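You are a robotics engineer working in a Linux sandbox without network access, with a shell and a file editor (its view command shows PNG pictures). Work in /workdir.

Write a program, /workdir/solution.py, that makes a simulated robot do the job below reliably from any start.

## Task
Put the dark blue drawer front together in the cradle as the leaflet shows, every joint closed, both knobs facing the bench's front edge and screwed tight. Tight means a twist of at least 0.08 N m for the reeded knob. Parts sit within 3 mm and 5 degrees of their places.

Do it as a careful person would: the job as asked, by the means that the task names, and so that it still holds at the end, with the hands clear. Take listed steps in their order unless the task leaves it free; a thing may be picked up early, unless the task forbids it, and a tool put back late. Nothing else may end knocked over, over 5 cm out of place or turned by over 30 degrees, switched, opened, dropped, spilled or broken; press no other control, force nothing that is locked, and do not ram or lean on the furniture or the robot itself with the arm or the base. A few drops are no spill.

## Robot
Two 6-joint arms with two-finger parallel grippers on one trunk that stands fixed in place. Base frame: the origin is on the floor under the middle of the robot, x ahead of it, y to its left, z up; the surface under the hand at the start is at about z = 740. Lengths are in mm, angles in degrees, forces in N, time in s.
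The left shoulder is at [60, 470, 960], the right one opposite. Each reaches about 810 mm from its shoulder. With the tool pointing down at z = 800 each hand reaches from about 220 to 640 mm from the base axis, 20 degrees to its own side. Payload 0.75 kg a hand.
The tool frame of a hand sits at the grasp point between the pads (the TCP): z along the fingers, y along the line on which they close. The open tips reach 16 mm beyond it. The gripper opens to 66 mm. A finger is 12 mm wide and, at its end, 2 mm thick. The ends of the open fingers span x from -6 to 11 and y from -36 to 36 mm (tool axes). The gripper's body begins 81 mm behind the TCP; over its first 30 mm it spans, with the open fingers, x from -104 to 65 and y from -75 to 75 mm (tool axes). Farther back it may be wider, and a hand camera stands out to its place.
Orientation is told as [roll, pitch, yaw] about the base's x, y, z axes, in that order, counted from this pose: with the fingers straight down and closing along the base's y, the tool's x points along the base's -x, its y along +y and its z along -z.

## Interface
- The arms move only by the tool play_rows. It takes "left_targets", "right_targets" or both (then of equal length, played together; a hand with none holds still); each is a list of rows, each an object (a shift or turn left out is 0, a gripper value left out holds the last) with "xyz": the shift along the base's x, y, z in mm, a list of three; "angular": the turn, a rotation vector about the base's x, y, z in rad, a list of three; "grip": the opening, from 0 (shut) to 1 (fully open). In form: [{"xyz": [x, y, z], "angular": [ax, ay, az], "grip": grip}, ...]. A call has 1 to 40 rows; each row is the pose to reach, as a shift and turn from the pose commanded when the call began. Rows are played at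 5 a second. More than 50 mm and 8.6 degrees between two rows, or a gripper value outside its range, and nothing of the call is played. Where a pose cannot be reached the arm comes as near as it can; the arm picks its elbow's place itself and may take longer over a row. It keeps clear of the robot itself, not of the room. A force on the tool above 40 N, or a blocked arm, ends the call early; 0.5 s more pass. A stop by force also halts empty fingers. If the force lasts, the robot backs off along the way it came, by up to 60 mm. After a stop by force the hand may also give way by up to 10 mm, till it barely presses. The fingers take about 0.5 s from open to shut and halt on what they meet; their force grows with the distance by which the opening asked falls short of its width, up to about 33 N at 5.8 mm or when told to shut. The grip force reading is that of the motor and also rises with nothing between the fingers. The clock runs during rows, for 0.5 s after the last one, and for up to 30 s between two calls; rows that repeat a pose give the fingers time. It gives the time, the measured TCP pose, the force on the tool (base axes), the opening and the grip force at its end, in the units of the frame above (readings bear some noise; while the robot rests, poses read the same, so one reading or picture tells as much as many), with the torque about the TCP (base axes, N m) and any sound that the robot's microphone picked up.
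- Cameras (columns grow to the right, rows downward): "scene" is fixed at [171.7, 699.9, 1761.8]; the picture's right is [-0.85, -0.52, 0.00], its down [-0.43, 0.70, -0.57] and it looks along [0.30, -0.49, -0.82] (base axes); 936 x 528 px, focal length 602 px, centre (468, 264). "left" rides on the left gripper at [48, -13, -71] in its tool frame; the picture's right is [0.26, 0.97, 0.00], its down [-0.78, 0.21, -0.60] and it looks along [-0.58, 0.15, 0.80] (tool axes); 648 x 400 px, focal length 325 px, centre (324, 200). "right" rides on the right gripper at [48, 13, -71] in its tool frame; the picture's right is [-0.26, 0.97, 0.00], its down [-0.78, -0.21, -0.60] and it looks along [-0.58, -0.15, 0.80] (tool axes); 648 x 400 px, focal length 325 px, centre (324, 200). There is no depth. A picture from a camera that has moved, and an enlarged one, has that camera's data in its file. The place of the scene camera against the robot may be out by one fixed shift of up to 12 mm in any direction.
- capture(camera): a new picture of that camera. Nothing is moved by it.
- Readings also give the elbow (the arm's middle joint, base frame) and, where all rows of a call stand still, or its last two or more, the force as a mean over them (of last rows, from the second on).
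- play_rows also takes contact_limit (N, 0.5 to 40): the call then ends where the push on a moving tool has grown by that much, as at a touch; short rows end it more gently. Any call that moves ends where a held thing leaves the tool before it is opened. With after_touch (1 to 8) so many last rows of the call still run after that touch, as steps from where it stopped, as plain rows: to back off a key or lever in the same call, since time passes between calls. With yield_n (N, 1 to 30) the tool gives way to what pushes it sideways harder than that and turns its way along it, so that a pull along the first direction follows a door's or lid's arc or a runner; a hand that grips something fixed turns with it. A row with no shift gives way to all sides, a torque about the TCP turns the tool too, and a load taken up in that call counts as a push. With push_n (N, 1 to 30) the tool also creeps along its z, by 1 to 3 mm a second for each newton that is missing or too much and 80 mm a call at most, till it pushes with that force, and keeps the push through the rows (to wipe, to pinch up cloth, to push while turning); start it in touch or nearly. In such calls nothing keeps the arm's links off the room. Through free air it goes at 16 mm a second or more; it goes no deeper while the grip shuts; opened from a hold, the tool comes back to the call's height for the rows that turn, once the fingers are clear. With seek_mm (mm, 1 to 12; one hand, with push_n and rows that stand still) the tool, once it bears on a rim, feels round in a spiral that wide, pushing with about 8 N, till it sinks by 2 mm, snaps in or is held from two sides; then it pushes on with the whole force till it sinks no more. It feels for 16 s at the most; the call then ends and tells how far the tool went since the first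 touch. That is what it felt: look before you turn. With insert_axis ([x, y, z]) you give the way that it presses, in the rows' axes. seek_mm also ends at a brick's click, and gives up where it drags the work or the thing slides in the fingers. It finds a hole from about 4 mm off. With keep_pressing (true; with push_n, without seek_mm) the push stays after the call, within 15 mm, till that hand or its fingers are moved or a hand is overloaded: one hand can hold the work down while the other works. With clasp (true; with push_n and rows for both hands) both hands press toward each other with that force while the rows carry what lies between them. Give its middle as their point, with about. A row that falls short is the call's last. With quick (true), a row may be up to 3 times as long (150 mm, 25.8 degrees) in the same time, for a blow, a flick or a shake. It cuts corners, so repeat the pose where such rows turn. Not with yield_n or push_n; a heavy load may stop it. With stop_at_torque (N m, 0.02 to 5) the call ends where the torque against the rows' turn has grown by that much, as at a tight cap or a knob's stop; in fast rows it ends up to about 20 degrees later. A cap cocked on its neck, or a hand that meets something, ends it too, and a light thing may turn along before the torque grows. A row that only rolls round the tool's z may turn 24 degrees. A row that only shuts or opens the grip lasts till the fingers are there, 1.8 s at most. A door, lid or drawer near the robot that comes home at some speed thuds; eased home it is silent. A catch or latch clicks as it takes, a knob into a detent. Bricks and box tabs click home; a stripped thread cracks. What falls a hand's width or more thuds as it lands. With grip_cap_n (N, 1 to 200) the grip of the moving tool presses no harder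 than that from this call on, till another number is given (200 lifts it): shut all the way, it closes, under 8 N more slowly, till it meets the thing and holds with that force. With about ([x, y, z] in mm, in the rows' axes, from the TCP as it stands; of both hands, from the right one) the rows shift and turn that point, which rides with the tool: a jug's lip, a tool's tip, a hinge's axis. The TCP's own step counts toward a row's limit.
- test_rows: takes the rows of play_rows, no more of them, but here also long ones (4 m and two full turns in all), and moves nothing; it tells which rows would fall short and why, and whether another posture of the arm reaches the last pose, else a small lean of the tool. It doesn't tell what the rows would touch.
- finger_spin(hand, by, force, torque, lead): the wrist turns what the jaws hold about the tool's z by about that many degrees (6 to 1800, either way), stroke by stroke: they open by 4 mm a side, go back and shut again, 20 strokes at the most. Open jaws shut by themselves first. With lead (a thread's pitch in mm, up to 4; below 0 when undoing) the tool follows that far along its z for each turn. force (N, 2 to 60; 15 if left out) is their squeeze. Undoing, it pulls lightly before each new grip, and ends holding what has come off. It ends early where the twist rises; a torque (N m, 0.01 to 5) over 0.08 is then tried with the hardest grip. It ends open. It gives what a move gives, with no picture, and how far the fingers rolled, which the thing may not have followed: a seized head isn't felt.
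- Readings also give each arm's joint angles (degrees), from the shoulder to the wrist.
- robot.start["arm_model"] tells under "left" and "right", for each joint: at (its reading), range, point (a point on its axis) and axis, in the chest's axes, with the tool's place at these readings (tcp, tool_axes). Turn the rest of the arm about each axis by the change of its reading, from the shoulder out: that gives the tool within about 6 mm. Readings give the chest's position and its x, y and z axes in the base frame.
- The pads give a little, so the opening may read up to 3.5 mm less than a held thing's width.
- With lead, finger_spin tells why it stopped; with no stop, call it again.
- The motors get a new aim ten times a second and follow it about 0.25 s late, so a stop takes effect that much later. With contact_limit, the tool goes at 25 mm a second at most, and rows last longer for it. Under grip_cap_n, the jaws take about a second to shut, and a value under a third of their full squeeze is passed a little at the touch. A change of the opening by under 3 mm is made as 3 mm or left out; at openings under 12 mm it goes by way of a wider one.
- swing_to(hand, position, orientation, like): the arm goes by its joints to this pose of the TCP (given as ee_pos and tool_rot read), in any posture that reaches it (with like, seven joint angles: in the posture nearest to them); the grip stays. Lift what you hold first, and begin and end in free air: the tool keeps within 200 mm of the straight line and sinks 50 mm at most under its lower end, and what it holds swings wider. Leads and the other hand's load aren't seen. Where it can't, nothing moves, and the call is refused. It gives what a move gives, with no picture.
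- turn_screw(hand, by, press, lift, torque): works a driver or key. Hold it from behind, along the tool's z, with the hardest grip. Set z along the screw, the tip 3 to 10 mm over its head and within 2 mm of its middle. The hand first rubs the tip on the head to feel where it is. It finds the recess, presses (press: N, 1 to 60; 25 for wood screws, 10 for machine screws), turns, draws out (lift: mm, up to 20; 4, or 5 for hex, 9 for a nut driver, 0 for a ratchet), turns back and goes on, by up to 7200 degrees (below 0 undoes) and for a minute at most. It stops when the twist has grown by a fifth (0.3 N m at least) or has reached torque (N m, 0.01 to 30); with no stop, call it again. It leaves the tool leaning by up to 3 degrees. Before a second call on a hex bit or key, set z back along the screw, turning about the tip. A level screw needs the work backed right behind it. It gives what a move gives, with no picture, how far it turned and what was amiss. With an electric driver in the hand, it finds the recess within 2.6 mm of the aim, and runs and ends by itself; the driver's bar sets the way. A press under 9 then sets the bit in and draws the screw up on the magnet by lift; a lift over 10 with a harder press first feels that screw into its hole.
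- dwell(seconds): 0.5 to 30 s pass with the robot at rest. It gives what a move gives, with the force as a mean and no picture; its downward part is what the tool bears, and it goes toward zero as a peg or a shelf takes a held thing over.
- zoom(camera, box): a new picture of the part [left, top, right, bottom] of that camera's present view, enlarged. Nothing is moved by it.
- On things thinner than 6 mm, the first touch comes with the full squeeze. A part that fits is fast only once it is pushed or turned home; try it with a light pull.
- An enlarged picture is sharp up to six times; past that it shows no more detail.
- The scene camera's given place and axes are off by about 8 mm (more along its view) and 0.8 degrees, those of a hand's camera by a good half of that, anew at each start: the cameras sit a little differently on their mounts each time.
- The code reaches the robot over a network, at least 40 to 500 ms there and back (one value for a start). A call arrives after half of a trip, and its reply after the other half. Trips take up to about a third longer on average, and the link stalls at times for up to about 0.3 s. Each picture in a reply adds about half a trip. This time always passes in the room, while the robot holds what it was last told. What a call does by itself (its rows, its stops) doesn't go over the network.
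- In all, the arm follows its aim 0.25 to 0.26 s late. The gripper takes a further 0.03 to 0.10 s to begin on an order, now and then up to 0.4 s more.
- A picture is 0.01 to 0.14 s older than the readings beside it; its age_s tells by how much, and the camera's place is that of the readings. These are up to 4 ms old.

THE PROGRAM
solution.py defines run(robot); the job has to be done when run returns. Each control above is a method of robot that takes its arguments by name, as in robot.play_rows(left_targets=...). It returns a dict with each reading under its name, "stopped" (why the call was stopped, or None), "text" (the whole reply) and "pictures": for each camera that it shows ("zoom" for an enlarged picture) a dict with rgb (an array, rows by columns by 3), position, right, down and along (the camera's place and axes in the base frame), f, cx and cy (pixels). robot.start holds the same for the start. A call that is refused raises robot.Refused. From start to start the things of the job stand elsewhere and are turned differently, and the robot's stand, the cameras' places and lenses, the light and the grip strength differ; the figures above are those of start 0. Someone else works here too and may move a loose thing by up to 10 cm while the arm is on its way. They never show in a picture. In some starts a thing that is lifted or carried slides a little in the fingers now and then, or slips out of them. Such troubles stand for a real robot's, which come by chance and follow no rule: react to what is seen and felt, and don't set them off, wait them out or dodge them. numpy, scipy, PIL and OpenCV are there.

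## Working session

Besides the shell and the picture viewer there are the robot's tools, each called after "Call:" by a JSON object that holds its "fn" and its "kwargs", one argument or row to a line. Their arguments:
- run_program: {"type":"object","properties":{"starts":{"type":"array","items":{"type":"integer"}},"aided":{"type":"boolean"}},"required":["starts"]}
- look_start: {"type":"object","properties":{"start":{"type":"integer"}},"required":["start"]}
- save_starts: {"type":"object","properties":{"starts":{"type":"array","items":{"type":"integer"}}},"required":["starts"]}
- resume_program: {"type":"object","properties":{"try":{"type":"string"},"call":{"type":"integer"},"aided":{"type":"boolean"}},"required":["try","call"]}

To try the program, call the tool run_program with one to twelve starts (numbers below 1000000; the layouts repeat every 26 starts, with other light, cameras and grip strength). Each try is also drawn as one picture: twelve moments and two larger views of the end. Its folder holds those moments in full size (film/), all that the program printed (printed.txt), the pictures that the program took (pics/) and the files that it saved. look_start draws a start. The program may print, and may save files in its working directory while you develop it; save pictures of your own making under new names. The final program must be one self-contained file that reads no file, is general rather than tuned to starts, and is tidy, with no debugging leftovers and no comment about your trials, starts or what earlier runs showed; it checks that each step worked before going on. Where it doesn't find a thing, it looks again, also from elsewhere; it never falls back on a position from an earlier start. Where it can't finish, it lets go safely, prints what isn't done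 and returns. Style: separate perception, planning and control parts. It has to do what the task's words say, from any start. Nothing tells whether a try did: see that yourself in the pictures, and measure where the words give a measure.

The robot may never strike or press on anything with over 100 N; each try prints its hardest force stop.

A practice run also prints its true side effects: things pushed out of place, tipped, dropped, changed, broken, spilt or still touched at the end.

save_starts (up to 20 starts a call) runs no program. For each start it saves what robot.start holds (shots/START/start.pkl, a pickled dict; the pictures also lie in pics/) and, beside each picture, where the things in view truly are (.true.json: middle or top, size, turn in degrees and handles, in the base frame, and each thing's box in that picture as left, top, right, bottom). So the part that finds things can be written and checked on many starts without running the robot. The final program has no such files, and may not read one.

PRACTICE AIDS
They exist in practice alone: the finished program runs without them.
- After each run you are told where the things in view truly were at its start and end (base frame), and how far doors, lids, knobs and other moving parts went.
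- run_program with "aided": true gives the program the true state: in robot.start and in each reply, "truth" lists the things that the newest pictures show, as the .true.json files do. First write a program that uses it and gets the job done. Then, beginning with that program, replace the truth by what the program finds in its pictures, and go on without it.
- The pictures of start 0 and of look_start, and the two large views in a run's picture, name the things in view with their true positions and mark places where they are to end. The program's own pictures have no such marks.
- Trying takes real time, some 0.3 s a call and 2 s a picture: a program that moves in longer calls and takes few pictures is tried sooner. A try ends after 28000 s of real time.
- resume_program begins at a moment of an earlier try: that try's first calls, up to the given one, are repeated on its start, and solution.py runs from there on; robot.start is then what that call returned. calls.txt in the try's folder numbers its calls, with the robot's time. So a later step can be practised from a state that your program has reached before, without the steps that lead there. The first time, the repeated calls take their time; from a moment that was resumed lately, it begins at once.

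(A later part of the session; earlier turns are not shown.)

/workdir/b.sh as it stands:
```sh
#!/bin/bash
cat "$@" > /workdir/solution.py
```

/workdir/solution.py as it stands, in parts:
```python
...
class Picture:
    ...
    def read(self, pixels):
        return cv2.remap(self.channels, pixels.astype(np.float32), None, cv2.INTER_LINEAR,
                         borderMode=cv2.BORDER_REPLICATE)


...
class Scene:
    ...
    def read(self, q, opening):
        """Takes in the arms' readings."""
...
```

```bash
cd /workdir && cp -r dev dev_036 && ./b.sh dev/[a-k]_*.py && python3 exp/names.py; awk 'length>120' solution.py | wc -l; cp solution.py dev_036/solution_final.py; wc solution.py; cat dev/k_job.py
```

```text
used once: ['BORDER_REPLICATE', 'BORDER_CONSTANT', 'OPENBLAS_NUM_THREADS']
no such method: []
long lines 0 lines 3314
0
  3314  19645 166206 solution.py


# ======================================================================================
# Control: the job
# ======================================================================================


class Job(Fitter):
    """Follows the leaflet's steps."""

    PIECES_OF_WORK, SETBACKS, CORRECTIONS = 70, 16, 3

    def __init__(self, robot):
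        super().__init__(robot)
        self.steps = assembly()
        self.slots, self.top = [slot for step in self.steps[1:] for slot in step], self.steps[-2][0]
        self.failures = self.reseatings = self.straightenings = 0
        self.stale, self.faults, self.moved = False, [], set()
        for hand in SIDE:
            self.scene.place_camera(hand, self.scene.view(hand, robot.start["pictures"][hand]))

    def take_stock(self):
        """Finds every thing's place, and which way round it lies."""
        if self.stale or self.scene.missing():
            self.stale = False
            self.survey()
        self.identify()

    def strike_out(self):
        """Opens the slots again whose parts are gone from them."""
        self.steps[0][0].thing = self.scene.cradle
        for slot in self.slots:
            if slot.thing not in self.scene.things:
                slot.thing, slot.fast = None, False

    def move_aside(self, thing, slot=None):
        """Lays a held part down where it can be taken for a slot, or else where it is out of the way."""
        space, cradle = self.space(), self.scene.pose(self.scene.cradle)
        if not slot:
            space = built(space, [slot for slot in self.slots if slot.kind is not KNOB], cradle)
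        option = Planner(space, thing, slot).resting_place(thing.holder, self.grasp_of(thing), self.is_bare)
        if not option:
            raise Setback(f"there is no room to lay the {thing.family} down")
        self.moved.add(thing)
        self.lay_down(thing, option)

    def clear_away(self, things):
        """Moves the first of some loose parts that can be taken out of the way; False if none can."""
        for thing in things:
            option = Planner(self.space(), thing).best_pick()
            if option:
                self.pick(thing, option)
                self.move_aside(thing)
                return True
        return False

    def fill(self, slots):
        """Fills one of some slots, unless a part first has to be moved away that they would shut in."""
        scene, space, kind = self.scene, self.space(), slots[0].kind
        trapped = [thing for thing in scene.loose()
                   if thing not in self.moved and shut_in(space, thing, slots, scene.pose(scene.cradle))]
        parts = [thing for thing in trapped if thing.kind is kind][:1]
        stuck = [thing for thing in trapped if thing not in parts]
        if self.clear_away(stuck):
            return
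        parts = parts or [thing for thing in scene.loose() if thing.kind is kind]
        options = [Option(option.cost, option.arm, option.grasp, slot=slot, thing=thing)
                   for slot, thing in itertools.product(slots, parts)
                   if (option := Planner(space, thing, slot).best_pick())]
        choice = cheapest(options)
        if stuck or not choice:
            if self.clear_away(part for thing in stuck or parts for part in obstacles(space, thing)):
                return
        if not choice:
            self.room.widen()
            raise Setback(f"no part for the {slots[0].title} can be taken")
        self.pick(choice.thing, choice)
        self.deliver(choice.thing, sorted(slots, key=lambda slot: slot is not choice.slot))

    def deliver(self, thing, slots):
        """Puts a held part into one of some slots, if need be by the other hand, or else lays it down."""
        slots = [slot for slot in slots if slot.kind is thing.kind and not slot.thing]
        for _ in range(2):
            planners = [Planner(self.space(), thing, slot) for slot in slots]
            for planner in planners:
                put = planner.put(thing.holder, self.grasp_of(thing), STRETCH)
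                if put:
                    return self.insert(planner.slot, thing, put)
            meetings = (planner.handover(self.arm(thing.holder), self.grasp_of(thing)) for planner in planners)
            meeting = next(filter(None, meetings), None)
            if not meeting:
                break
            self.pass_on(thing, meeting)
        self.move_aside(thing, *slots[:1])

    def next_slots(self):
        """The slots of the first step that aren't done."""
        return next(filter(None, ([slot for slot in step if not slot.fast] for step in self.steps[1:])), [])

    def inspect(self):
        """Looks at the front from both ends; returns the slots that gape, those out of place, and its lean in mm."""
        scene, slots = self.scene, [slot for slot in self.slots if slot.thing]
        cradle = scene.pose(scene.cradle)
        for hand, s in SIDE.items():
            points = apply(cradle, list(itertools.product([-12], (-60 * s, -180 * s), (35, 120, 200))))
            goal = self.viewpoint(hand, points, facing=unit((-1, -1.2 * s, 0.7)), nearest=220)
            self.travel(goal, FULL_OPENING) if goal else self.park(hand)
        for slot in slots:
            scene.belief.loosen(slot.thing.name, spread(0.4, 0.6))
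        scene.sway()
        self.expect([self.view(hand) for hand in SIDE], self.top.thing)
        cradle, gaping, astray = scene.pose(scene.cradle), [], []
        for slot in slots:
            distance, angle = gap(scene.pose(slot.thing), slot.nominal(cradle))
            if slot.kind is RAIL and self.offsets(slot, slot.thing)[0].max() > 2.2:
                gaping.append(slot)
            if distance > (3 if slot.kind is RAIL else 4) or angle > 5 * DEG:
                astray.append(slot)
        return gaping, astray, abs(apply(inverse(cradle), scene.pose(self.top.thing)[:3, 3])[0])

    def check_front(self):
        """Inspects the front, and corrects what can be corrected; it is then inspected again."""
        gaping, astray, lean = self.inspect()
        if gaping and self.reseatings < self.CORRECTIONS:
            self.reseatings += 1
            self.top.fast = False
        elif (astray or lean > 2) and not self.next_slots() and self.straightenings < self.CORRECTIONS:
            self.straightenings += 1
            self.straighten(self.top)
        else:
            self.faults = gaping + astray

    def advance(self):
        """Does the next piece of work; returns whether there is none left."""
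        self.strike_out()
        for hand in SIDE:
            if self.scene.held(hand):
                self.deliver(self.scene.held(hand), self.next_slots() if self.failures < 3 else [])
                return False
        slots = self.next_slots()
        slack = next((slot for slot in slots if slot.thing), None)
        if self.stale or self.scene.missing() or self.scene.identify():
            self.take_stock()
        elif self.faults is None and self.top.fast:
            self.check_front()
        elif slack and slack.kind is KNOB:
            self.faults = None
            self.tighten(slack, self.top)
        elif slack:
            self.reseat(slack)
        elif slots:
            self.fill(slots)
        else:
            return True
        return False

    def recover(self, trouble):
        """Forgets what has turned out to be wrong; after two failures in a row, all is looked over again."""
        print(f"Setback: {trouble}")
        self.failures += 1
        self.stale = self.failures > 1
        for hand in filter(self.scene.held, SIDE):
            self.grip(hand, 0)
            if not self.grips(hand):
                self.scene.remove(self.scene.held(hand))
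        if isinstance(trouble, Lost) and trouble.thing in self.scene.loose():
            self.scene.remove(trouble.thing)
        self.sync()

    def attempt(self, work):
        """Does some work and returns its result, or None after a setback."""
        try:
            return work()
        except (Setback, self.robot.Refused, np.linalg.LinAlgError) as trouble:
            self.recover(trouble)
            return None

    def carry_out(self):
        setbacks = 0
        for _ in range(self.PIECES_OF_WORK):
            finished = self.attempt(self.advance)
            if finished is None:
                setbacks += 1
            else:
                self.failures = 0
            if finished or setbacks == self.SETBACKS:
                break
        for thing in filter(None, map(self.scene.held, SIDE)):
            self.attempt(lambda: self.move_aside(thing))
        for hand in 2 * list(SIDE):
            self.attempt(lambda: self.park(hand))

    def report(self):
        undone = [slot.title for slot in self.slots if not slot.fast or slot in (self.faults or [])]
        if undone:
            return "Not done: " + ", ".join(undone)
        return "The drawer front is done." if self.faults is not None else "Not done: the last check"


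def run(robot):
    job = Job(robot)
    job.carry_out()
    print(job.report())
```

```bash
cd /workdir && cat dev/j_skills.py
```

```text
# ======================================================================================
# Control: taking, passing on and fitting parts
# ======================================================================================


class Fitter(Hands):
    """The skills of the job. Each checks its outcome and raises a Setback if that is wrong."""

    PADS = np.array([(0, 0, 12), (0, 0, -12), (0, 12, 0)], float)
    KNOB_CLEAR, LIGHT_GRIP, FIRM_GRIP = 39.0, 8, 14
    STEADYING_PUSH, LEANING_PUSH, LEAN_BACK = 12.0, 1.0, 16.0
    SNUG_TWIST, LASTING_TWIST, TIGHT_TWIST = 0.1, 0.17, 0.27

    def find(self, cameras, thing, focus=None):
        """Measures where a thing is, from the cameras named; those but the first are enlarged to the focus."""
        self.expect([self.view(camera, focus if k else None) for k, camera in enumerate(cameras)], thing)

    def grasp_of(self, thing):
        return thing.grasp.measured(self.scene.belief.values[thing.name])

    def close_on(self, hand, thing, grasp, cameras):
        """From the end of the grasp's way in: goes in by sight and shuts the fingers."""
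        scene = self.scene
        self.find(cameras, thing)
        seen = scene.pose(thing)
        self.glide(hand, grasp.approach(seen)[1])
        self.find(cameras, thing)
        tool = grasp.approach(scene.pose(thing))[0]
        if gap(tool, seen @ grasp.tool)[0] > 9:
            self.glide(hand, grasp.approach(seen)[2])
            raise Setback(f"the {thing.family} has moved")
        try:
            self.glide(hand, tool, stride=7)
            self.settle(hand, tool, self.PADS, 1.3, tries=3)
            self.grip(hand, 0)
            if gap(scene.tool(hand), tool)[0] > 7:
                raise Setback(f"the hand doesn't get to the {thing.family}")
            if not grasp.width - 4.2 < scene.opening[hand] < grasp.width + 2.5:
                raise Lost(thing)
        except Setback:
            self.open_and_leave(hand, grasp, scene.pose(thing))
            raise

    def open_and_leave(self, hand, grasp, T):
        self.grip(hand, grasp.opening)
        tools = grasp.approach(T)
        start = self.scene.tool(hand)
        self.glide(hand, *(shifted(start, tool[:3, 3] - tools[0][:3, 3]) for tool in tools[1:]), stride=8)

    def pick(self, thing, option):
        hand, grasp = option.arm.hand, option.grasp
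        self.travel(option.arm, grasp.opening)
        self.close_on(hand, thing, grasp, [hand])
        self.scene.hold(hand, thing, grasp.squared or grasp)
        self.sync()
        self.glide(hand, shifted(self.scene.tool(hand), 45 * EZ), stride=9)
        self.find([hand], thing)

    def pass_on(self, thing, meeting):
        """Hands a part to the other hand."""
        scene, giver, taker, grasp = self.scene, thing.holder, other(thing.holder), meeting.grasp
        self.travel(meeting.arm)
        self.find([giver], thing)
        self.travel(self.arm(taker).reaching(grasp.approach(scene.pose(thing))[2], 6 * DEG), grasp.opening)
        self.close_on(taker, thing, grasp, [taker, giver])
        given, T = self.grasp_of(thing), scene.pose(thing)
        scene.hold(taker, thing, grasp)
        self.open_and_leave(giver, given, T)
        self.find([taker, giver], thing)

    def lay_down(self, thing, option):
        scene, hand = self.scene, thing.holder
        self.travel(self.arm(hand).reaching(shifted(option.pose @ option.grasp.tool, 45 * EZ), 6 * DEG))
        for height in (8, 0):
            with contextlib.suppress(Lost):
                self.find([hand], thing)
            tool = shifted(option.pose @ self.grasp_of(thing).tool, (height - 1) * EZ)
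            self.glide(hand, tool, stride=8, free=height > 0)
        self.ease(hand)
        grasp = self.grasp_of(thing)
        scene.let_go(thing)
        self.open_and_leave(hand, grasp, scene.pose(thing))
        self.find([hand], thing)

    # Fitting a part into its slot

    def aim(self, slot, thing, lift, nudge=0.0, roll=0.0):
        """The tool's pose with the held part so far from home, shifted by the nudge and turned round the way in."""
        poses = self.scene.pose
        socket = slot.upright_socket(poses, poses(self.scene.cradle)) if slot.grooved(lift) else slot.socket(poses)
        return socket @ shifted(slot.raised(lift), nudge) @ pose(rot_x(roll)) @ self.grasp_of(thing).tool

    def offsets(self, slot, thing, nudge=0.0):
        """How far the part's leading points are from home, along the way in and (as vectors) aside; and its turn."""
        T, points = inverse(slot.socket(self.scene.pose)) @ self.scene.pose(thing), slot.leading_points()
        ways = apply(T, points) - apply(slot.offset, points) - nudge
        lifts = -ways @ slot.way
        return lifts, ways + lifts[:, None] * slot.way, gap(T, slot.offset)[1]

    def joint_points(self, slot, lift):
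        """Points that show the part's leading end and what it goes into."""
        base = self.scene.pose(slot.base.thing)
        return np.vstack([apply(base @ slot.raised(lift + more), slot.leading_points()) for more in (0, 10)])

    def watch(self, hand, slot, grasp, anew=False):
        """Puts the free hand's camera where it sees the joint, or sees it from a new side; returns the cameras to use.

        Of a rail, the near end counts most: only an end tells where the rail is along its length.
        """
        arm, base, points = self.arm(hand), self.scene.pose(slot.base.thing), self.joint_points(slot, slot.depth + 6)
        tools = [base @ slot.raised(lift) @ grasp.tool for lift in (0, slot.depth / 2, slot.depth)]
        tools += grasp.approach(base @ slot.offset)[1:]
        tools += [base @ slot.offset @ pose(rot_x(roll)) @ grasp.tool for roll in slot.rolls]
        avoid = [there for tool in tools if (there := arm.reaching(tool, np.pi))]
        if slot.kind is RAIL:
            nearness = SIDE[hand] * points[:, 1]
            points = np.vstack([points] + 5 * [points[nearness > nearness.max() - 8]])
        if anew:
            across = 1.6 * unit(points.mean(0) - self.scene.belief.pose(self.scene.camera(other(hand)))[:3, 3])
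        elif len(slot.guides) == 3:
            across = EX
        else:
            across = unit(points.mean(0) - (tools[2] @ self.scene.belief.values[hand + " camera"])[:3, 3])
        goal = self.viewpoint(other(hand), points, avoid, across=across)
        if not goal:
            self.park(other(hand))
            return [hand, "scene"]
        self.travel(goal, FULL_OPENING)
        return [hand, other(hand)]

    def look_at_joint(self, slot, thing, entry, cameras):
        self.scene.sway(touched=self.offsets(slot, thing)[0].min() < slot.depth + 1)
        self.find(cameras, thing, self.joint_points(slot, entry))

    def line_up(self, slot, thing, entry, nudge, cameras):
        """Brings the part's leading end, by sight, just short of an entry. What a groove guides is left to it."""
        guided = slot.grooved(entry + 3.5)
        loose_ways = [slot.way] + guided * [EX]
        for attempt in range(6):
            points = apply(self.scene.belief.values[thing.name], slot.leading_points())
            self.settle(thing.holder, self.aim(slot, thing, entry + 3.5, nudge), points, 0.7, loose_ways)
            self.look_at_joint(slot, thing, entry, cameras)
            lifts, aside, angle = self.offsets(slot, thing, nudge)
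            miss = np.abs(aside[:, 1]) if guided else np.linalg.norm(aside, axis=1)
            square = angle < (1.5 + 2 * guided + 0.3 * attempt) * DEG
            if square and miss.max() < 0.9 + 0.2 * attempt and lifts.max() < entry + 7:
                return

    def push(self, slot, thing, lift, nudge, force):
        """Moves the part on to so far from home, and presses there with a force."""
        way = self.scene.pose(slot.base.thing)[:3, :3] @ slot.way
        self.press(thing.holder, self.aim(slot, thing, lift, nudge), force * way)
        return self.offsets(slot, thing)[0]

    def step_in(self, slot, thing, entry, nudge):
        """Takes the part gently a little past an entry, and more firmly if it seems to be only just in."""
        lift = self.push(slot, thing, entry - 4.5, nudge, 0).max()
        if lift > entry - 2.5:
            lift = self.push(slot, thing, entry - 4.5, nudge, 3).max()
        if entry - 2.5 < lift < entry - 0.5:
            self.push(slot, thing, entry - 6, nudge, 6)

    def push_home(self, slot, thing, force):
        """Pushes the part to its stop, harder where it sticks, and presses it there with a force."""
        lift, extra = self.offsets(slot, thing)[0].mean(), 0
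        while extra < 15:
            target = max(lift - 16, slot.stop)
            before, lift = lift, self.push(slot, thing, target, 0, extra + force * (target == 0)).mean()
            if lift < slot.stop + 2:
                break
            extra += 5 * (before - lift < 2)

    def draw_back(self, slot, thing, lift):
        """Draws a held part straight back till it is so far from home."""
        way = self.scene.pose(slot.base.thing)[:3, :3] @ slot.way * (self.offsets(slot, thing)[0].min() - lift)
        self.glide(thing.holder, shifted(self.scene.tool(thing.holder), way), stride=8)

    def look_round(self, slot, thing, entry, cameras):
        """Puts less trust in what is known, and looks at a joint from where the cameras are and from a new side."""
        self.scene.relax(0.3)
        self.find(cameras, thing, self.joint_points(slot, entry))
        cameras[:] = self.watch(thing.holder, slot, self.grasp_of(thing), anew=True)
        self.find(cameras, thing, self.joint_points(slot, entry))

    def enter(self, slot, thing, cameras):
        """Takes a held part as far into its slot as it goes without being turned, and looks after each step."""
        tries, pushes, entry = dict.fromkeys(slot.entries, 0), 0, slot.depth
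        while True:
            self.look_at_joint(slot, thing, entry, cameras)
            lift = self.offsets(slot, thing)[0].max()
            entry = max((entry for entry in slot.entries if lift > entry - 1.8), default=0)
            thing.identified |= entry < slot.depth
            if pushes and lift < slot.stop + 2 + 0.6 * pushes:
                return
            if pushes == 3 or entry and tries[entry] == len(slot.nudges(entry)):
                raise Setback(f"the {slot.title} won't go in")
            if entry:
                if tries[entry] == 2:
                    self.look_round(slot, thing, entry, cameras)
                nudge = slot.nudges(entry)[tries[entry]]
                tries[entry] += 1
                self.line_up(slot, thing, entry, nudge, cameras)
                self.step_in(slot, thing, entry, nudge)
            else:
                pushes += 1
                self.push_home(slot, thing, 5 * pushes)

    def stand_up(self, slot, thing, cameras):
        """Brings a rail that is home and still held, and the front with it, to where it belongs in the cradle."""
        scene, hand = self.scene, thing.holder
        self.ease(hand)
        for attempt in range(3):
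            home = slot.nominal(scene.pose(scene.cradle))
            if abs(apply(inverse(home), scene.pose(thing)[:3, 3])[0]) < 1 + 0.4 * attempt:
                break
            self.settle(hand, home @ self.grasp_of(thing).tool, self.PADS, 0.6, [EZ])
            scene.sway()
            self.find(cameras, thing)

    def fit(self, slot, thing, cameras):
        """Brings a part that is held before or in its slot home, and lets go of it.

        If that fails it is drawn back, but for a knob that is well on its stud and may have caught the thread.
        """
        scene, hand = self.scene, thing.holder
        try:
            self.enter(slot, thing, cameras)
            if slot.kind is KNOB:
                tools = [self.aim(slot, thing, slot.stop, roll=roll) for roll in slot.rolls]
                self.glide(hand, *tools, stride=25, free=False)
            elif slot.kind is RAIL:
                self.stand_up(slot, thing, cameras)
        except Setback:
            inside = self.offsets(slot, thing)[0].mean() < min(slot.entries) - 4
            if self.grips(hand) and not (inside and slot.kind is KNOB):
                self.draw_back(slot, thing, slot.depth + 14)
                raise
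            if not inside:
                raise
        grasp, T, base = self.grasp_of(thing), scene.pose(thing), slot.base.thing
        scene.seat(thing, base, inverse(scene.pose(base)) @ slot.socket(scene.pose) @ slot.raised(slot.stop))
        slot.thing = thing
        self.ease(hand)
        self.open_and_leave(hand, grasp, T)
        scene.sway(touched=False)
        self.find(cameras, thing)
        if slot.kind is not KNOB:
            self.check_home(slot)

    def check_home(self, slot):
        lifts, aside, angle = self.offsets(slot, slot.thing)
        if lifts.mean() > 2.5 or lifts.max() > 4 or np.linalg.norm(aside, axis=1).max() > 8 or angle > 6 * DEG:
            raise Setback(f"the {slot.title} isn't home")
        roll, rise = (0.03, 0.05) if slot.base.kind is CRADLE else (0.3, 0.5)
        play = spread((roll, 1.5, 0.7), (2.5, 0.6, rise))
        self.scene.belief.loosen(slot.thing.name, spread((0.1, 0, 0), (0, 0, 0.5)))
        self.scene.belief.observe(slot.thing.frame, slot.base.thing.frame, slot.offset, play)
        slot.fast = True

    def insert(self, slot, thing, put):
        """Takes a held part to its slot and puts it in."""
        hand = thing.holder
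        self.scene.turn(thing, inverse(put.turn))
        self.travel(put.arm)
        self.find([hand], thing)
        self.glide(hand, self.aim(slot, thing, slot.depth + 12))
        self.fit(slot, thing, self.watch(hand, slot, self.grasp_of(thing)))

    def reseat(self, slot):
        """Takes hold of a part that doesn't sit right in its slot, and brings it home."""
        thing = slot.thing
        option = Planner(self.space(), thing, slot).regrasp()
        if not option:
            raise Setback(f"the {slot.title} is out of reach")
        hand = option.arm.hand
        self.travel(option.arm, option.grasp.opening)
        cameras = self.watch(hand, slot, option.grasp)
        self.close_on(hand, thing, option.grasp, cameras)
        self.scene.hold(hand, thing, option.grasp)
        slot.thing = None
        self.sync()
        self.fit(slot, thing, cameras)

    # Screwing a knob tight

    def centre_on(self, hand, slot):
        """Measures a knob on its stud and puts the open fingers round it; returns how far it is from home."""
        scene, knob = self.scene, slot.thing
        self.grip(hand, self.KNOB_CLEAR)
        scene.sway()
        scene.belief.loosen(knob.name, spread((0, 0.7, 0.7), (1, 0.3, 0.3)))
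        self.find([hand], knob)
        axes = axes_from(scene.pose(slot.base.thing)[:3, 0], scene.tool(hand)[:3, 1])
        self.settle(hand, pose(axes, apply(scene.pose(knob), -KNOB_GRIP * EX)), self.PADS, 0.9)
        return self.offsets(slot, knob)[0].mean()

    def twist(self, hand, moves, squeeze):
        """Rolls and grips as told, and returns the twist at the end. After a stop, the front is held down anew."""
        stopped = self.arms.twist(hand, moves, squeeze)
        torque = self.arms.torque(hand)
        self.sync()
        if stopped and self.steadying:
            self.press(self.steadying, self.scene.tool(self.steadying), -self.STEADYING_PUSH * EZ)
        return torque

    def run_down(self, hand, start, end, strokes):
        """Turns a knob by light strokes while the hand stays centred; returns their number, and if it got stiff."""
        centre = self.scene.tool(hand)[:3, 3]
        for count in range(1, strokes + 1):
            torque = self.twist(hand, [(self.KNOB_CLEAR, start), (0, end)], self.LIGHT_GRIP)
            stiff = torque > self.SNUG_TWIST or self.scene.opening[hand] < 20
            if stiff or np.linalg.norm(self.scene.tool(hand)[:3, 3] - centre) > 2.5:
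                break
        return count, stiff

    def feel_home(self, hand, start, end):
        """Turns a knob by one stroke in short pieces; True as soon as it gets stiff."""
        self.twist(hand, [(self.KNOB_CLEAR, start), (0, start)], self.FIRM_GRIP)
        for angle in np.linspace(start, end, int(abs(end - start) / (22 * DEG)) + 2)[1:]:
            before = self.scene.tool(hand)[:3, 3]
            torque = self.twist(hand, [(0, angle)], self.FIRM_GRIP)
            jump = np.linalg.norm(self.scene.tool(hand)[:3, 3] - before)
            if torque > self.SNUG_TWIST + 0.02 or jump > 1.8 or self.scene.opening[hand] < KNOB_WIDTH - 4:
                return True
        return False

    def pull_tight(self, hand, start):
        """Turns a knob on by small steps with the hardest grip; True once it bears a twist that shows it tight."""
        torques = []
        self.twist(hand, [(self.KNOB_CLEAR, start)], HARDEST_GRIP)
        for angle in np.arange(1, 10) * 1.1 * DEG:
            torques.append(self.twist(hand, [(0, start + SIDE[hand] * angle)], HARDEST_GRIP))
            if self.scene.opening[hand] < KNOB_WIDTH - 6 or len(torques) > 3 and max(torques[-2:]) < self.SNUG_TWIST:
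                return False
            if len(torques) > 1 and torques[-2] > self.SNUG_TWIST and torques[-1] > self.TIGHT_TWIST:
                return True
        return np.mean(torques[-5:]) > self.LASTING_TWIST

    def screw(self, hand, slot):
        """Screws the knob at hand down its stud and tight. The longer it is stiff, the less its look counts."""
        strokes, stiffness, lift = 0, 0, self.centre_on(hand, slot)
        start, end = self.space().stroke(self.arm(hand))
        lead = PITCH * max(abs(end - start) / (2 * np.pi), 0.1)
        while strokes * lead < 3 * THREAD:
            if lift < (1.5 + stiffness if stiffness else 0.7) and self.pull_tight(hand, start):
                slot.fast = True
                return
            if lift > THREAD - 0.3:
                self.grip(hand, 0)
                self.glide(hand, self.scene.tool(hand) @ pose(None, min(lift - THREAD + 2, 3) * EZ), free=False)
            free = min(int((lift - 1.5) / lead), 5)
            count, stiff = self.run_down(hand, start, end, free) if free > 0 else (1, self.feel_home(hand, start, end))
            strokes, stiffness, lift = strokes + count, stiff * (stiffness + 1), self.centre_on(hand, slot)
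        raise Setback(f"the {slot.title} doesn't get tight")

    def steady(self, option, rail, cameras):
        """Takes hold of the top rail, stands the front upright and holds it down."""
        scene, hand = self.scene, option.arm.hand
        self.travel(option.arm, option.grasp.opening)
        scene.sway()
        self.close_on(hand, rail.thing, option.grasp, cameras)
        self.steadying = hand
        target = tool = rail.nominal(scene.pose(scene.cradle)) @ option.grasp.tool
        self.settle(hand, tool, self.PADS, 0.8, [EZ])
        for _ in range(3):
            self.press(hand, target, -self.STEADYING_PUSH * EZ)
            miss = (scene.tool(hand) - tool)[:3, 3] * (1, 1, 0)
            if np.linalg.norm(miss) < 1.2:
                break
            target = shifted(target, -miss)
        scene.sway()

    def release(self, option, rail):
        """Takes the steadying hand off the top rail, and leaves the front upright.

        One finger leans the front back, so that its foot slides up to the front cheeks, and lets it down gently.
        """
        hand, grasp, home = option.arm.hand, option.grasp, rail.nominal(self.scene.pose(self.scene.cradle))
        self.steadying = None
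        try:
            self.ease(hand)
            self.grip(hand, grasp.opening)
            self.press(hand, shifted(home @ grasp.tool, self.LEAN_BACK * EX), self.LEANING_PUSH * EX, stride=3)
            self.glide(hand, home @ grasp.tool, stride=2)
        finally:
            self.grip(hand, grasp.opening)
            self.glide(hand, *grasp.approach(home)[1:], stride=8)
        self.scene.sway()

    def straighten(self, rail):
        """Stands the front upright by the middle of its top rail."""
        holder = cheapest(rail_hold(self.space(), rail.thing, hand, self.room.middle) for hand in SIDE)
        if not holder:
            raise Setback(f"the {rail.title} is out of reach")
        try:
            self.steady(holder, rail, [holder.arm.hand, other(holder.arm.hand)])
        finally:
            if self.steadying:
                self.release(holder, rail)

    def tighten(self, slot, rail):
        """Screws a knob tight that sits on its stud, while the other hand steadies the front if it can."""
        scene, knob = self.scene, slot.thing
        turner, holder = screwing(self.space(), slot, rail.thing, scene.pose(scene.cradle))
        if not turner:
            raise Setback(f"the {slot.title} is out of reach")
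        hand = turner.arm.hand
        self.travel(turner.arm, self.KNOB_CLEAR)
        try:
            if holder:
                self.steady(holder, rail, [other(hand), hand])
                if np.abs(self.arm(hand).q - turner.arm.q).max() > 5 * DEG:
                    self.travel(turner.arm, self.KNOB_CLEAR)
            self.find([hand], knob)
            self.glide(hand, turner.grasp.approach(scene.pose(slot.base.thing) @ slot.raised(THREAD))[1])
            try:
                self.screw(hand, slot)
            finally:
                T = scene.pose(knob)
                self.open_and_leave(hand, turner.grasp.measured(inverse(scene.tool(hand)) @ T), T)
        finally:
            if self.steadying:
                self.release(holder, rail)
```

```bash
cd /workdir && ./b.sh dev/[a-z]_*.py && python3 -c "import ast;ast.parse(open('solution.py').read())"
```

```text
(no output)
```

Call:
{"fn": "run_program", "kwargs": {
  "starts": [208,210,212,215,217,219,221,225,226,228,229,231]
}}

```text
start 208: the program ran to its end; ended at 1293 s after 894 calls; force stops 0; side effects: none; picture: runs/036_start208/film.png
truly, at the start (base frame, mm): frame rail middle [394.0, 100.0, 762.0], turned -88.0 degrees; frame rail middle [310.0, 102.0, 750.0], turned -88.0 degrees; frame stile middle [320.0, 384.0, 750.0], turned 2.0 degrees; frame muntin middle [412.0, 423.0, 750.0], turned 5.0 degrees; frame stile middle [496.0, 386.0, 750.0], turned 1.0 degrees; infill panel middle [569.0, -10.0, 756.0], turned 87.0 degrees; infill panel middle [391.0, -352.0, 750.0], turned 55.0 degrees; reeded knob middle [557.0, 390.0, 754.0], turned 169.0 degrees; reeded knob middle [459.0, -139.0, 754.0], turned -161.0 degrees; leaflet middle [766.0, 442.0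, 873.0], turned -106.0 degrees
truly, at the end (base frame, mm): frame rail middle [471.0, 91.0, 774.0], turned -90.0 degrees; frame rail middle [472.0, 91.0, 920.0], turned -90.0 degrees; frame stile middle [472.0, -66.0, 847.0], turned 90.0 degrees; frame muntin middle [472.0, 91.0, 847.0], turned -90.0 degrees; frame stile middle [472.0, 249.0, 847.0], turned -90.0 degrees; infill panel middle [466.0, 171.0, 846.0], turned 90.0 degrees; infill panel middle [466.0, 13.0, 846.0], turned 90.0 degrees; reeded knob middle [453.0, 171.0, 846.0], turned 90.0 degrees; reeded knob middle [453.0, 13.0, 846.0], turned -90.0 degrees
Setback: the upright isn't where it should be
The drawer front is done.

start 210: the program ran to its end; ended at 978 s after 729 calls; force stops 0; side effects: none; picture: runs/036_start210/film.png
truly, at the start (base frame, mm): frame rail middle [382.0, -8.0, 762.0], turned -89.0 degrees; frame rail middle [317.0, -34.0, 750.0], turned -92.0 degrees; frame stile middle [338.0, 314.0, 750.0], turned 5.0 degrees; frame muntin middle [424.0, 292.0, 750.0], turned -13.0 degrees; frame stile middle [557.0, 335.0, 750.0], turned 19.0 degrees; infill panel middle [375.0, -377.0, 760.0], turned 165.0 degrees; infill panel middle [525.0, -5.0, 760.0], turned 149.0 degrees; reeded knob middle [421.0, 434.0, 754.0], turned 113.0 degrees; reeded knob middle [535.0, -439.0, 754.0], turned -22.0 degrees
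truly, at the end (base frame, mm): frame rail middle [471.0, -11.0, 774.0], turned -90.0 degrees; frame rail middle [472.0, -11.0, 920.0], turned -90.0 degrees; frame stile middle [472.0, -168.0, 847.0], turned 90.0 degrees; frame muntin middle [472.0, -11.0, 847.0], turned -90.0 degrees; frame stile middle [472.0, 147.0, 847.0], turned -90.0 degrees; infill panel middle [466.0, -91.0, 846.0], turned 90.0 degrees; infill panel middle [465.0, 67.0, 846.0], turned 90.0 degrees; reeded knob middle [453.0, 67.0, 846.0], turned 90.0 degrees; reeded knob middle [453.0, -91.0, 846.0], turned -90.0 degrees
Setback: the bottom rail won't go in
The drawer front is done.

start 212: the program ran to its end; ended at 994 s after 700 calls; force stops 0; side effects: none; picture: runs/036_start212/film.png
truly, at the start (base frame, mm): frame rail middle [557.0, -73.0, 762.0], turned 87.0 degrees; frame rail middle [356.0, -45.0, 750.0], turned -83.0 degrees; frame stile middle [339.0, 284.0, 750.0], turned 0.0 degrees; frame muntin middle [451.0, 267.0, 750.0], turned -1.0 degrees; frame stile middle [521.0, 235.0, 750.0], turned -5.0 degrees; infill panel middle [340.0, -318.0, 763.0], turned 91.0 degrees; infill panel middle [567.0, -399.0, 761.0], turned -108.0 degrees; reeded knob middle [316.0, 431.0, 754.0], turned 92.0 degrees; reeded knob middle [344.0, -445.0, 754.0], turned -93.0 degrees
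truly, at the end (base frame, mm): frame rail middle [471.0, -61.0, 774.0], turned 90.0 degrees; frame rail middle [472.0, -61.0, 920.0], turned -90.0 degrees; frame stile middle [472.0, -219.0, 847.0], turned 90.0 degrees; frame muntin middle [472.0, -61.0, 847.0], turned -90.0 degrees; frame stile middle [472.0, 97.0, 847.0], turned -90.0 degrees; infill panel middle [465.0, 19.0, 846.0], turned -90.0 degrees; infill panel middle [465.0, -139.0, 846.0], turned 90.0 degrees; reeded knob middle [453.0, 19.0, 846.0], turned -90.0 degrees; reeded knob middle [453.0, -139.0, 846.0], turned -90.0 degrees
The drawer front is done.

start 215: the program ran to its end; ended at 1059 s after 763 calls; force stops 0; side effects: none; picture: runs/036_start215/film.png
truly, at the start (base frame, mm): frame rail middle [435.0, 2.0, 762.0], turned -91.0 degrees; frame rail middle [366.0, 43.0, 750.0], turned -91.0 degrees; frame stile middle [388.0, 325.0, 750.0], turned -6.0 degrees; frame muntin middle [461.0, 335.0, 750.0], turned -4.0 degrees; frame stile middle [552.0, 333.0, 750.0], turned 13.0 degrees; infill panel middle [415.0, -263.0, 764.0], turned -90.0 degrees; infill panel middle [577.0, -331.0, 759.0], turned -177.0 degrees; reeded knob middle [393.0, 538.0, 754.0], turned 125.0 degrees; reeded knob middle [420.0, -408.0, 754.0], turned 89.0 degrees
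truly, at the end (base frame, mm): frame rail middle [522.0, 39.0, 774.0], turned -90.0 degrees; frame rail middle [521.0, 39.0, 920.0], turned -90.0 degrees; frame stile middle [522.0, -119.0, 847.0], turned 90.0 degrees; frame muntin middle [522.0, 39.0, 847.0], turned -90.0 degrees; frame stile middle [521.0, 196.0, 847.0], turned -90.0 degrees; infill panel middle [515.0, -39.0, 846.0], turned -90.0 degrees; infill panel middle [515.0, 118.0, 846.0], turned -90.0 degrees; reeded knob middle [502.0, 118.0, 846.0], turned 90.0 degrees; reeded knob middle [503.0, -39.0, 846.0], turned 90.0 degrees
Setback: the rail isn't where it should be
The drawer front is done.

start 217: the program ran to its end; ended at 974 s after 719 calls; force stops 0; side effects: none; picture: runs/036_start217/film.png
truly, at the start (base frame, mm): frame rail middle [395.0, 163.0, 762.0], turned 91.0 degrees; frame rail middle [327.0, 151.0, 750.0], turned -89.0 degrees; frame stile middle [315.0, 439.0, 750.0], turned 7.0 degrees; frame muntin middle [395.0, 437.0, 750.0], turned -1.0 degrees; frame stile middle [477.0, 463.0, 750.0], turned -2.0 degrees; infill panel middle [400.0, -155.0, 764.0], turned -118.0 degrees; infill panel middle [580.0, -102.0, 759.0], turned 8.0 degrees; reeded knob middle [337.0, 638.0, 754.0], turned -62.0 degrees; reeded knob middle [451.0, -320.0, 754.0], turned 112.0 degrees; leaflet middle [632.0, 497.0, 873.0], turned -91.0 degrees
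truly, at the end (base frame, mm): frame rail middle [472.0, 139.0, 774.0], turned -90.0 degrees; frame rail middle [472.0, 139.0, 920.0], turned -90.0 degrees; frame stile middle [471.0, 296.0, 847.0], turned -90.0 degrees; frame muntin middle [472.0, 139.0, 847.0], turned -90.0 degrees; frame stile middle [472.0, -19.0, 847.0], turned 90.0 degrees; infill panel middle [466.0, 60.0, 846.0], turned -90.0 degrees; infill panel middle [465.0, 217.0, 846.0], turned -90.0 degrees; reeded knob middle [453.0, 217.0, 846.0], turned -90.0 degrees; reeded knob middle [453.0, 60.0, 846.0], turned 90.0 degrees; leaflet middle [632.0, 497.0, 873.0], turned -91.0 degrees
The drawer front is done.

start 219: the program ran to its end; ended at 1516 s after 843 calls; force stops 0; side effects: none; picture: runs/036_start219/film.png
truly, at the start (base frame, mm): frame rail middle [403.0, 101.0, 762.0], turned -96.0 degrees; frame rail middle [310.0, 116.0, 750.0], turned -88.0 degrees; frame stile middle [330.0, 413.0, 750.0], turned -8.0 degrees; frame muntin middle [412.0, 427.0, 750.0], turned 8.0 degrees; frame stile middle [510.0, 419.0, 750.0], turned -24.0 degrees; infill panel middle [538.0, -282.0, 760.0], turned 100.0 degrees; infill panel middle [604.0, 65.0, 750.0], turned 12.0 degrees; reeded knob middle [475.0, 589.0, 754.0], turned -144.0 degrees; reeded knob middle [329.0, -455.0, 754.0], turned -138.0 degrees; leaflet middle [780.0, 386.0, 873.0], turned -78.0 degrees
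truly, at the end (base frame, mm): frame rail middle [472.0, 91.0, 920.0], turned -90.0 degrees; frame rail middle [471.0, 91.0, 774.0], turned -90.0 degrees; frame stile middle [472.0, 249.0, 847.0], turned -90.0 degrees; frame muntin middle [472.0, 91.0, 847.0], turned -90.0 degrees; frame stile middle [472.0, -66.0, 847.0], turned 90.0 degrees; infill panel middle [465.0, 13.0, 846.0], turned -90.0 degrees; infill panel middle [465.0, 171.0, 846.0], turned 90.0 degrees; reeded knob middle [453.0, 171.0, 846.0], turned -90.0 degrees; reeded knob middle [453.0, 13.0, 846.0], turned -90.0 degrees
Setback: the rail isn't where it should be
The drawer front is done.

start 221: the program ran to its end; ended at 1044 s after 631 calls; force stops 0; side effects: none; picture: runs/036_start221/film.png
truly, at the start (base frame, mm): frame rail middle [399.0, -107.0, 762.0], turned -88.0 degrees; frame rail middle [315.0, -155.0, 750.0], turned -92.0 degrees; frame stile middle [334.0, 198.0, 750.0], turned 3.0 degrees; frame muntin middle [403.0, 239.0, 750.0], turned 0.0 degrees; frame stile middle [515.0, 206.0, 750.0], turned -15.0 degrees; infill panel middle [476.0, -563.0, 750.0], turned 161.0 degrees; infill panel middle [572.0, -278.0, 756.0], turned 80.0 degrees; reeded knob middle [472.0, 333.0, 754.0], turned 50.0 degrees; reeded knob middle [447.0, -351.0, 754.0], turned 110.0 degrees
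truly, at the end (base frame, mm): frame rail middle [471.0, -110.0, 774.0], turned -90.0 degrees; frame rail middle [472.0, -110.0, 920.0], turned -90.0 degrees; frame stile middle [472.0, 48.0, 847.0], turned -90.0 degrees; frame muntin middle [472.0, -110.0, 847.0], turned 90.0 degrees; frame stile middle [472.0, -267.0, 847.0], turned 90.0 degrees; infill panel middle [465.0, -188.0, 846.0], turned -90.0 degrees; infill panel middle [465.0, -31.0, 846.0], turned 90.0 degrees; reeded knob middle [453.0, -31.0, 846.0], turned 90.0 degrees; reeded knob middle [453.0, -188.0, 846.0], turned -90.0 degrees
Setback: the upright isn't where it should be
The drawer front is done.

start 225: the program ran to its end; ended at 1001 s after 658 calls; force stops 0; side effects: none; picture: runs/036_start225/film.png
truly, at the start (base frame, mm): frame rail middle [600.0, 159.0, 762.0], turned 74.0 degrees; frame rail middle [365.0, 112.0, 750.0], turned -95.0 degrees; frame stile middle [320.0, 387.0, 750.0], turned 0.0 degrees; frame muntin middle [393.0, 400.0, 750.0], turned -7.0 degrees; frame stile middle [522.0, 445.0, 750.0], turned 6.0 degrees; infill panel middle [354.0, -201.0, 764.0], turned 10.0 degrees; infill panel middle [592.0, -159.0, 758.0], turned 104.0 degrees; reeded knob middle [439.0, 533.0, 754.0], turned -100.0 degrees; reeded knob middle [402.0, -359.0, 754.0], turned -5.0 degrees
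truly, at the end (base frame, mm): frame rail middle [472.0, 89.0, 774.0], turned 90.0 degrees; frame rail middle [472.0, 88.0, 920.0], turned -90.0 degrees; frame stile middle [472.0, -69.0, 847.0], turned 90.0 degrees; frame muntin middle [472.0, 89.0, 847.0], turned 90.0 degrees; frame stile middle [472.0, 246.0, 847.0], turned -90.0 degrees; infill panel middle [465.0, 10.0, 846.0], turned -90.0 degrees; infill panel middle [465.0, 168.0, 846.0], turned 90.0 degrees; reeded knob middle [453.0, 168.0, 846.0], turned -90.0 degrees; reeded knob middle [453.0, 10.0, 846.0], turned -90.0 degrees
The drawer front is done.

start 226: the program ran to its end; ended at 965 s after 687 calls; force stops 0; side effects: none; picture: runs/036_start226/film.png
truly, at the start (base frame, mm): frame rail middle [389.0, 127.0, 762.0], turned -90.0 degrees; frame rail middle [320.0, 106.0, 750.0], turned -93.0 degrees; frame stile middle [307.0, 418.0, 750.0], turned 0.0 degrees; frame muntin middle [391.0, 420.0, 750.0], turned 10.0 degrees; frame stile middle [491.0, 388.0, 750.0], turned -1.0 degrees; infill panel middle [460.0, -204.0, 764.0], turned 4.0 degrees; infill panel middle [615.0, 53.0, 750.0], turned 130.0 degrees; reeded knob middle [322.0, 531.0, 754.0], turned 39.0 degrees; reeded knob middle [331.0, -314.0, 754.0], turned -2.0 degrees; leaflet middle [674.0, 399.0, 873.0], turned -100.0 degrees
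truly, at the end (base frame, mm): frame rail middle [472.0, 91.0, 774.0], turned -90.0 degrees; frame rail middle [472.0, 92.0, 920.0], turned -90.0 degrees; frame stile middle [472.0, -66.0, 847.0], turned 90.0 degrees; frame muntin middle [472.0, 91.0, 847.0], turned -90.0 degrees; frame stile middle [472.0, 249.0, 847.0], turned -90.0 degrees; infill panel middle [466.0, 14.0, 846.0], turned 90.0 degrees; infill panel middle [466.0, 171.0, 846.0], turned -90.0 degrees; reeded knob middle [453.0, 171.0, 846.0], turned 90.0 degrees; reeded knob middle [453.0, 14.0, 846.0], turned -90.0 degrees; leaflet middle [674.0, 399.0, 873.0], turned -100.0 degrees
The drawer front is done.

start 228: the program ran to its end; ended at 1174 s after 684 calls; force stops 0; side effects: none; picture: runs/036_start228/film.png
truly, at the start (base frame, mm): frame rail middle [394.0, -3.0, 762.0], turned -91.0 degrees; frame rail middle [324.0, 2.0, 750.0], turned -94.0 degrees; frame stile middle [318.0, 274.0, 750.0], turned 3.0 degrees; frame muntin middle [416.0, 267.0, 750.0], turned 1.0 degrees; frame stile middle [507.0, 285.0, 750.0], turned 6.0 degrees; infill panel middle [365.0, -313.0, 764.0], turned -90.0 degrees; infill panel middle [462.0, -470.0, 750.0], turned -22.0 degrees; reeded knob middle [511.0, 437.0, 754.0], turned -14.0 degrees; reeded knob middle [587.0, -122.0, 754.0], turned 123.0 degrees; leaflet middle [653.0, 363.0, 873.0], turned -90.0 degrees
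truly, at the end (base frame, mm): frame rail middle [472.0, -11.0, 774.0], turned -90.0 degrees; frame rail middle [472.0, -11.0, 920.0], turned -90.0 degrees; frame stile middle [472.0, 146.0, 847.0], turned -90.0 degrees; frame muntin middle [472.0, -11.0, 847.0], turned -90.0 degrees; frame stile middle [472.0, -169.0, 847.0], turned 90.0 degrees; infill panel middle [466.0, 68.0, 846.0], turned -90.0 degrees; infill panel middle [466.0, -91.0, 846.0], turned -90.0 degrees; reeded knob middle [453.0, 68.0, 846.0], turned 90.0 degrees; reeded knob middle [453.0, -91.0, 846.0], turned -90.0 degrees; leaflet middle [653.0, 363.0, 873.0], turned -90.0 degrees
The drawer front is done.

start 229: the program ran to its end; ended at 1186 s after 779 calls; force stops 0; side effects: none; picture: runs/036_start229/film.png
truly, at the start (base frame, mm): frame rail middle [395.0, 8.0, 762.0], turned -88.0 degrees; frame rail middle [319.0, 68.0, 750.0], turned -89.0 degrees; frame stile middle [312.0, 355.0, 750.0], turned 4.0 degrees; frame muntin middle [401.0, 299.0, 750.0], turned -13.0 degrees; frame stile middle [485.0, 354.0, 750.0], turned 6.0 degrees; infill panel middle [409.0, -351.0, 759.0], turned -39.0 degrees; infill panel middle [600.0, -136.0, 750.0], turned 83.0 degrees; reeded knob middle [340.0, 466.0, 754.0], turned -54.0 degrees; reeded knob middle [577.0, -353.0, 754.0], turned -40.0 degrees
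truly, at the end (base frame, mm): frame rail middle [471.0, 41.0, 774.0], turned -90.0 degrees; frame rail middle [472.0, 41.0, 920.0], turned -90.0 degrees; frame stile middle [472.0, -117.0, 847.0], turned 90.0 degrees; frame muntin middle [472.0, 41.0, 847.0], turned -90.0 degrees; frame stile middle [472.0, 199.0, 847.0], turned -90.0 degrees; infill panel middle [465.0, -37.0, 846.0], turned -90.0 degrees; infill panel middle [465.0, 121.0, 846.0], turned 90.0 degrees; reeded knob middle [453.0, 121.0, 846.0], turned -90.0 degrees; reeded knob middle [453.0, -37.0, 846.0], turned 90.0 degrees
The drawer front is done.

start 231: the program ran to its end; ended at 1196 s after 762 calls; force stops 0; side effects: none; picture: runs/036_start231/film.png
truly, at the start (base frame, mm): frame rail middle [411.0, -13.0, 762.0], turned -90.0 degrees; frame rail middle [336.0, 0.0, 750.0], turned -89.0 degrees; frame stile middle [322.0, 303.0, 750.0], turned 4.0 degrees; frame muntin middle [428.0, 277.0, 750.0], turned -4.0 degrees; frame stile middle [533.0, 311.0, 750.0], turned 0.0 degrees; infill panel middle [353.0, -293.0, 764.0], turned 12.0 degrees; infill panel middle [533.0, -38.0, 759.0], turned -96.0 degrees; reeded knob middle [393.0, 507.0, 754.0], turned -58.0 degrees; reeded knob middle [511.0, -404.0, 754.0], turned 102.0 degrees
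truly, at the end (base frame, mm): frame rail middle [471.0, -11.0, 774.0], turned -90.0 degrees; frame rail middle [472.0, -11.0, 920.0], turned -90.0 degrees; frame stile middle [472.0, -169.0, 847.0], turned 90.0 degrees; frame muntin middle [472.0, -11.0, 847.0], turned -90.0 degrees; frame stile middle [472.0, 146.0, 847.0], turned -90.0 degrees; infill panel middle [465.0, -90.0, 846.0], turned -90.0 degrees; infill panel middle [465.0, 67.0, 846.0], turned -90.0 degrees; reeded knob middle [453.0, 67.0, 846.0], turned 90.0 degrees; reeded knob middle [453.0, -90.0, 846.0], turned 90.0 degrees
The drawer front is done.
```

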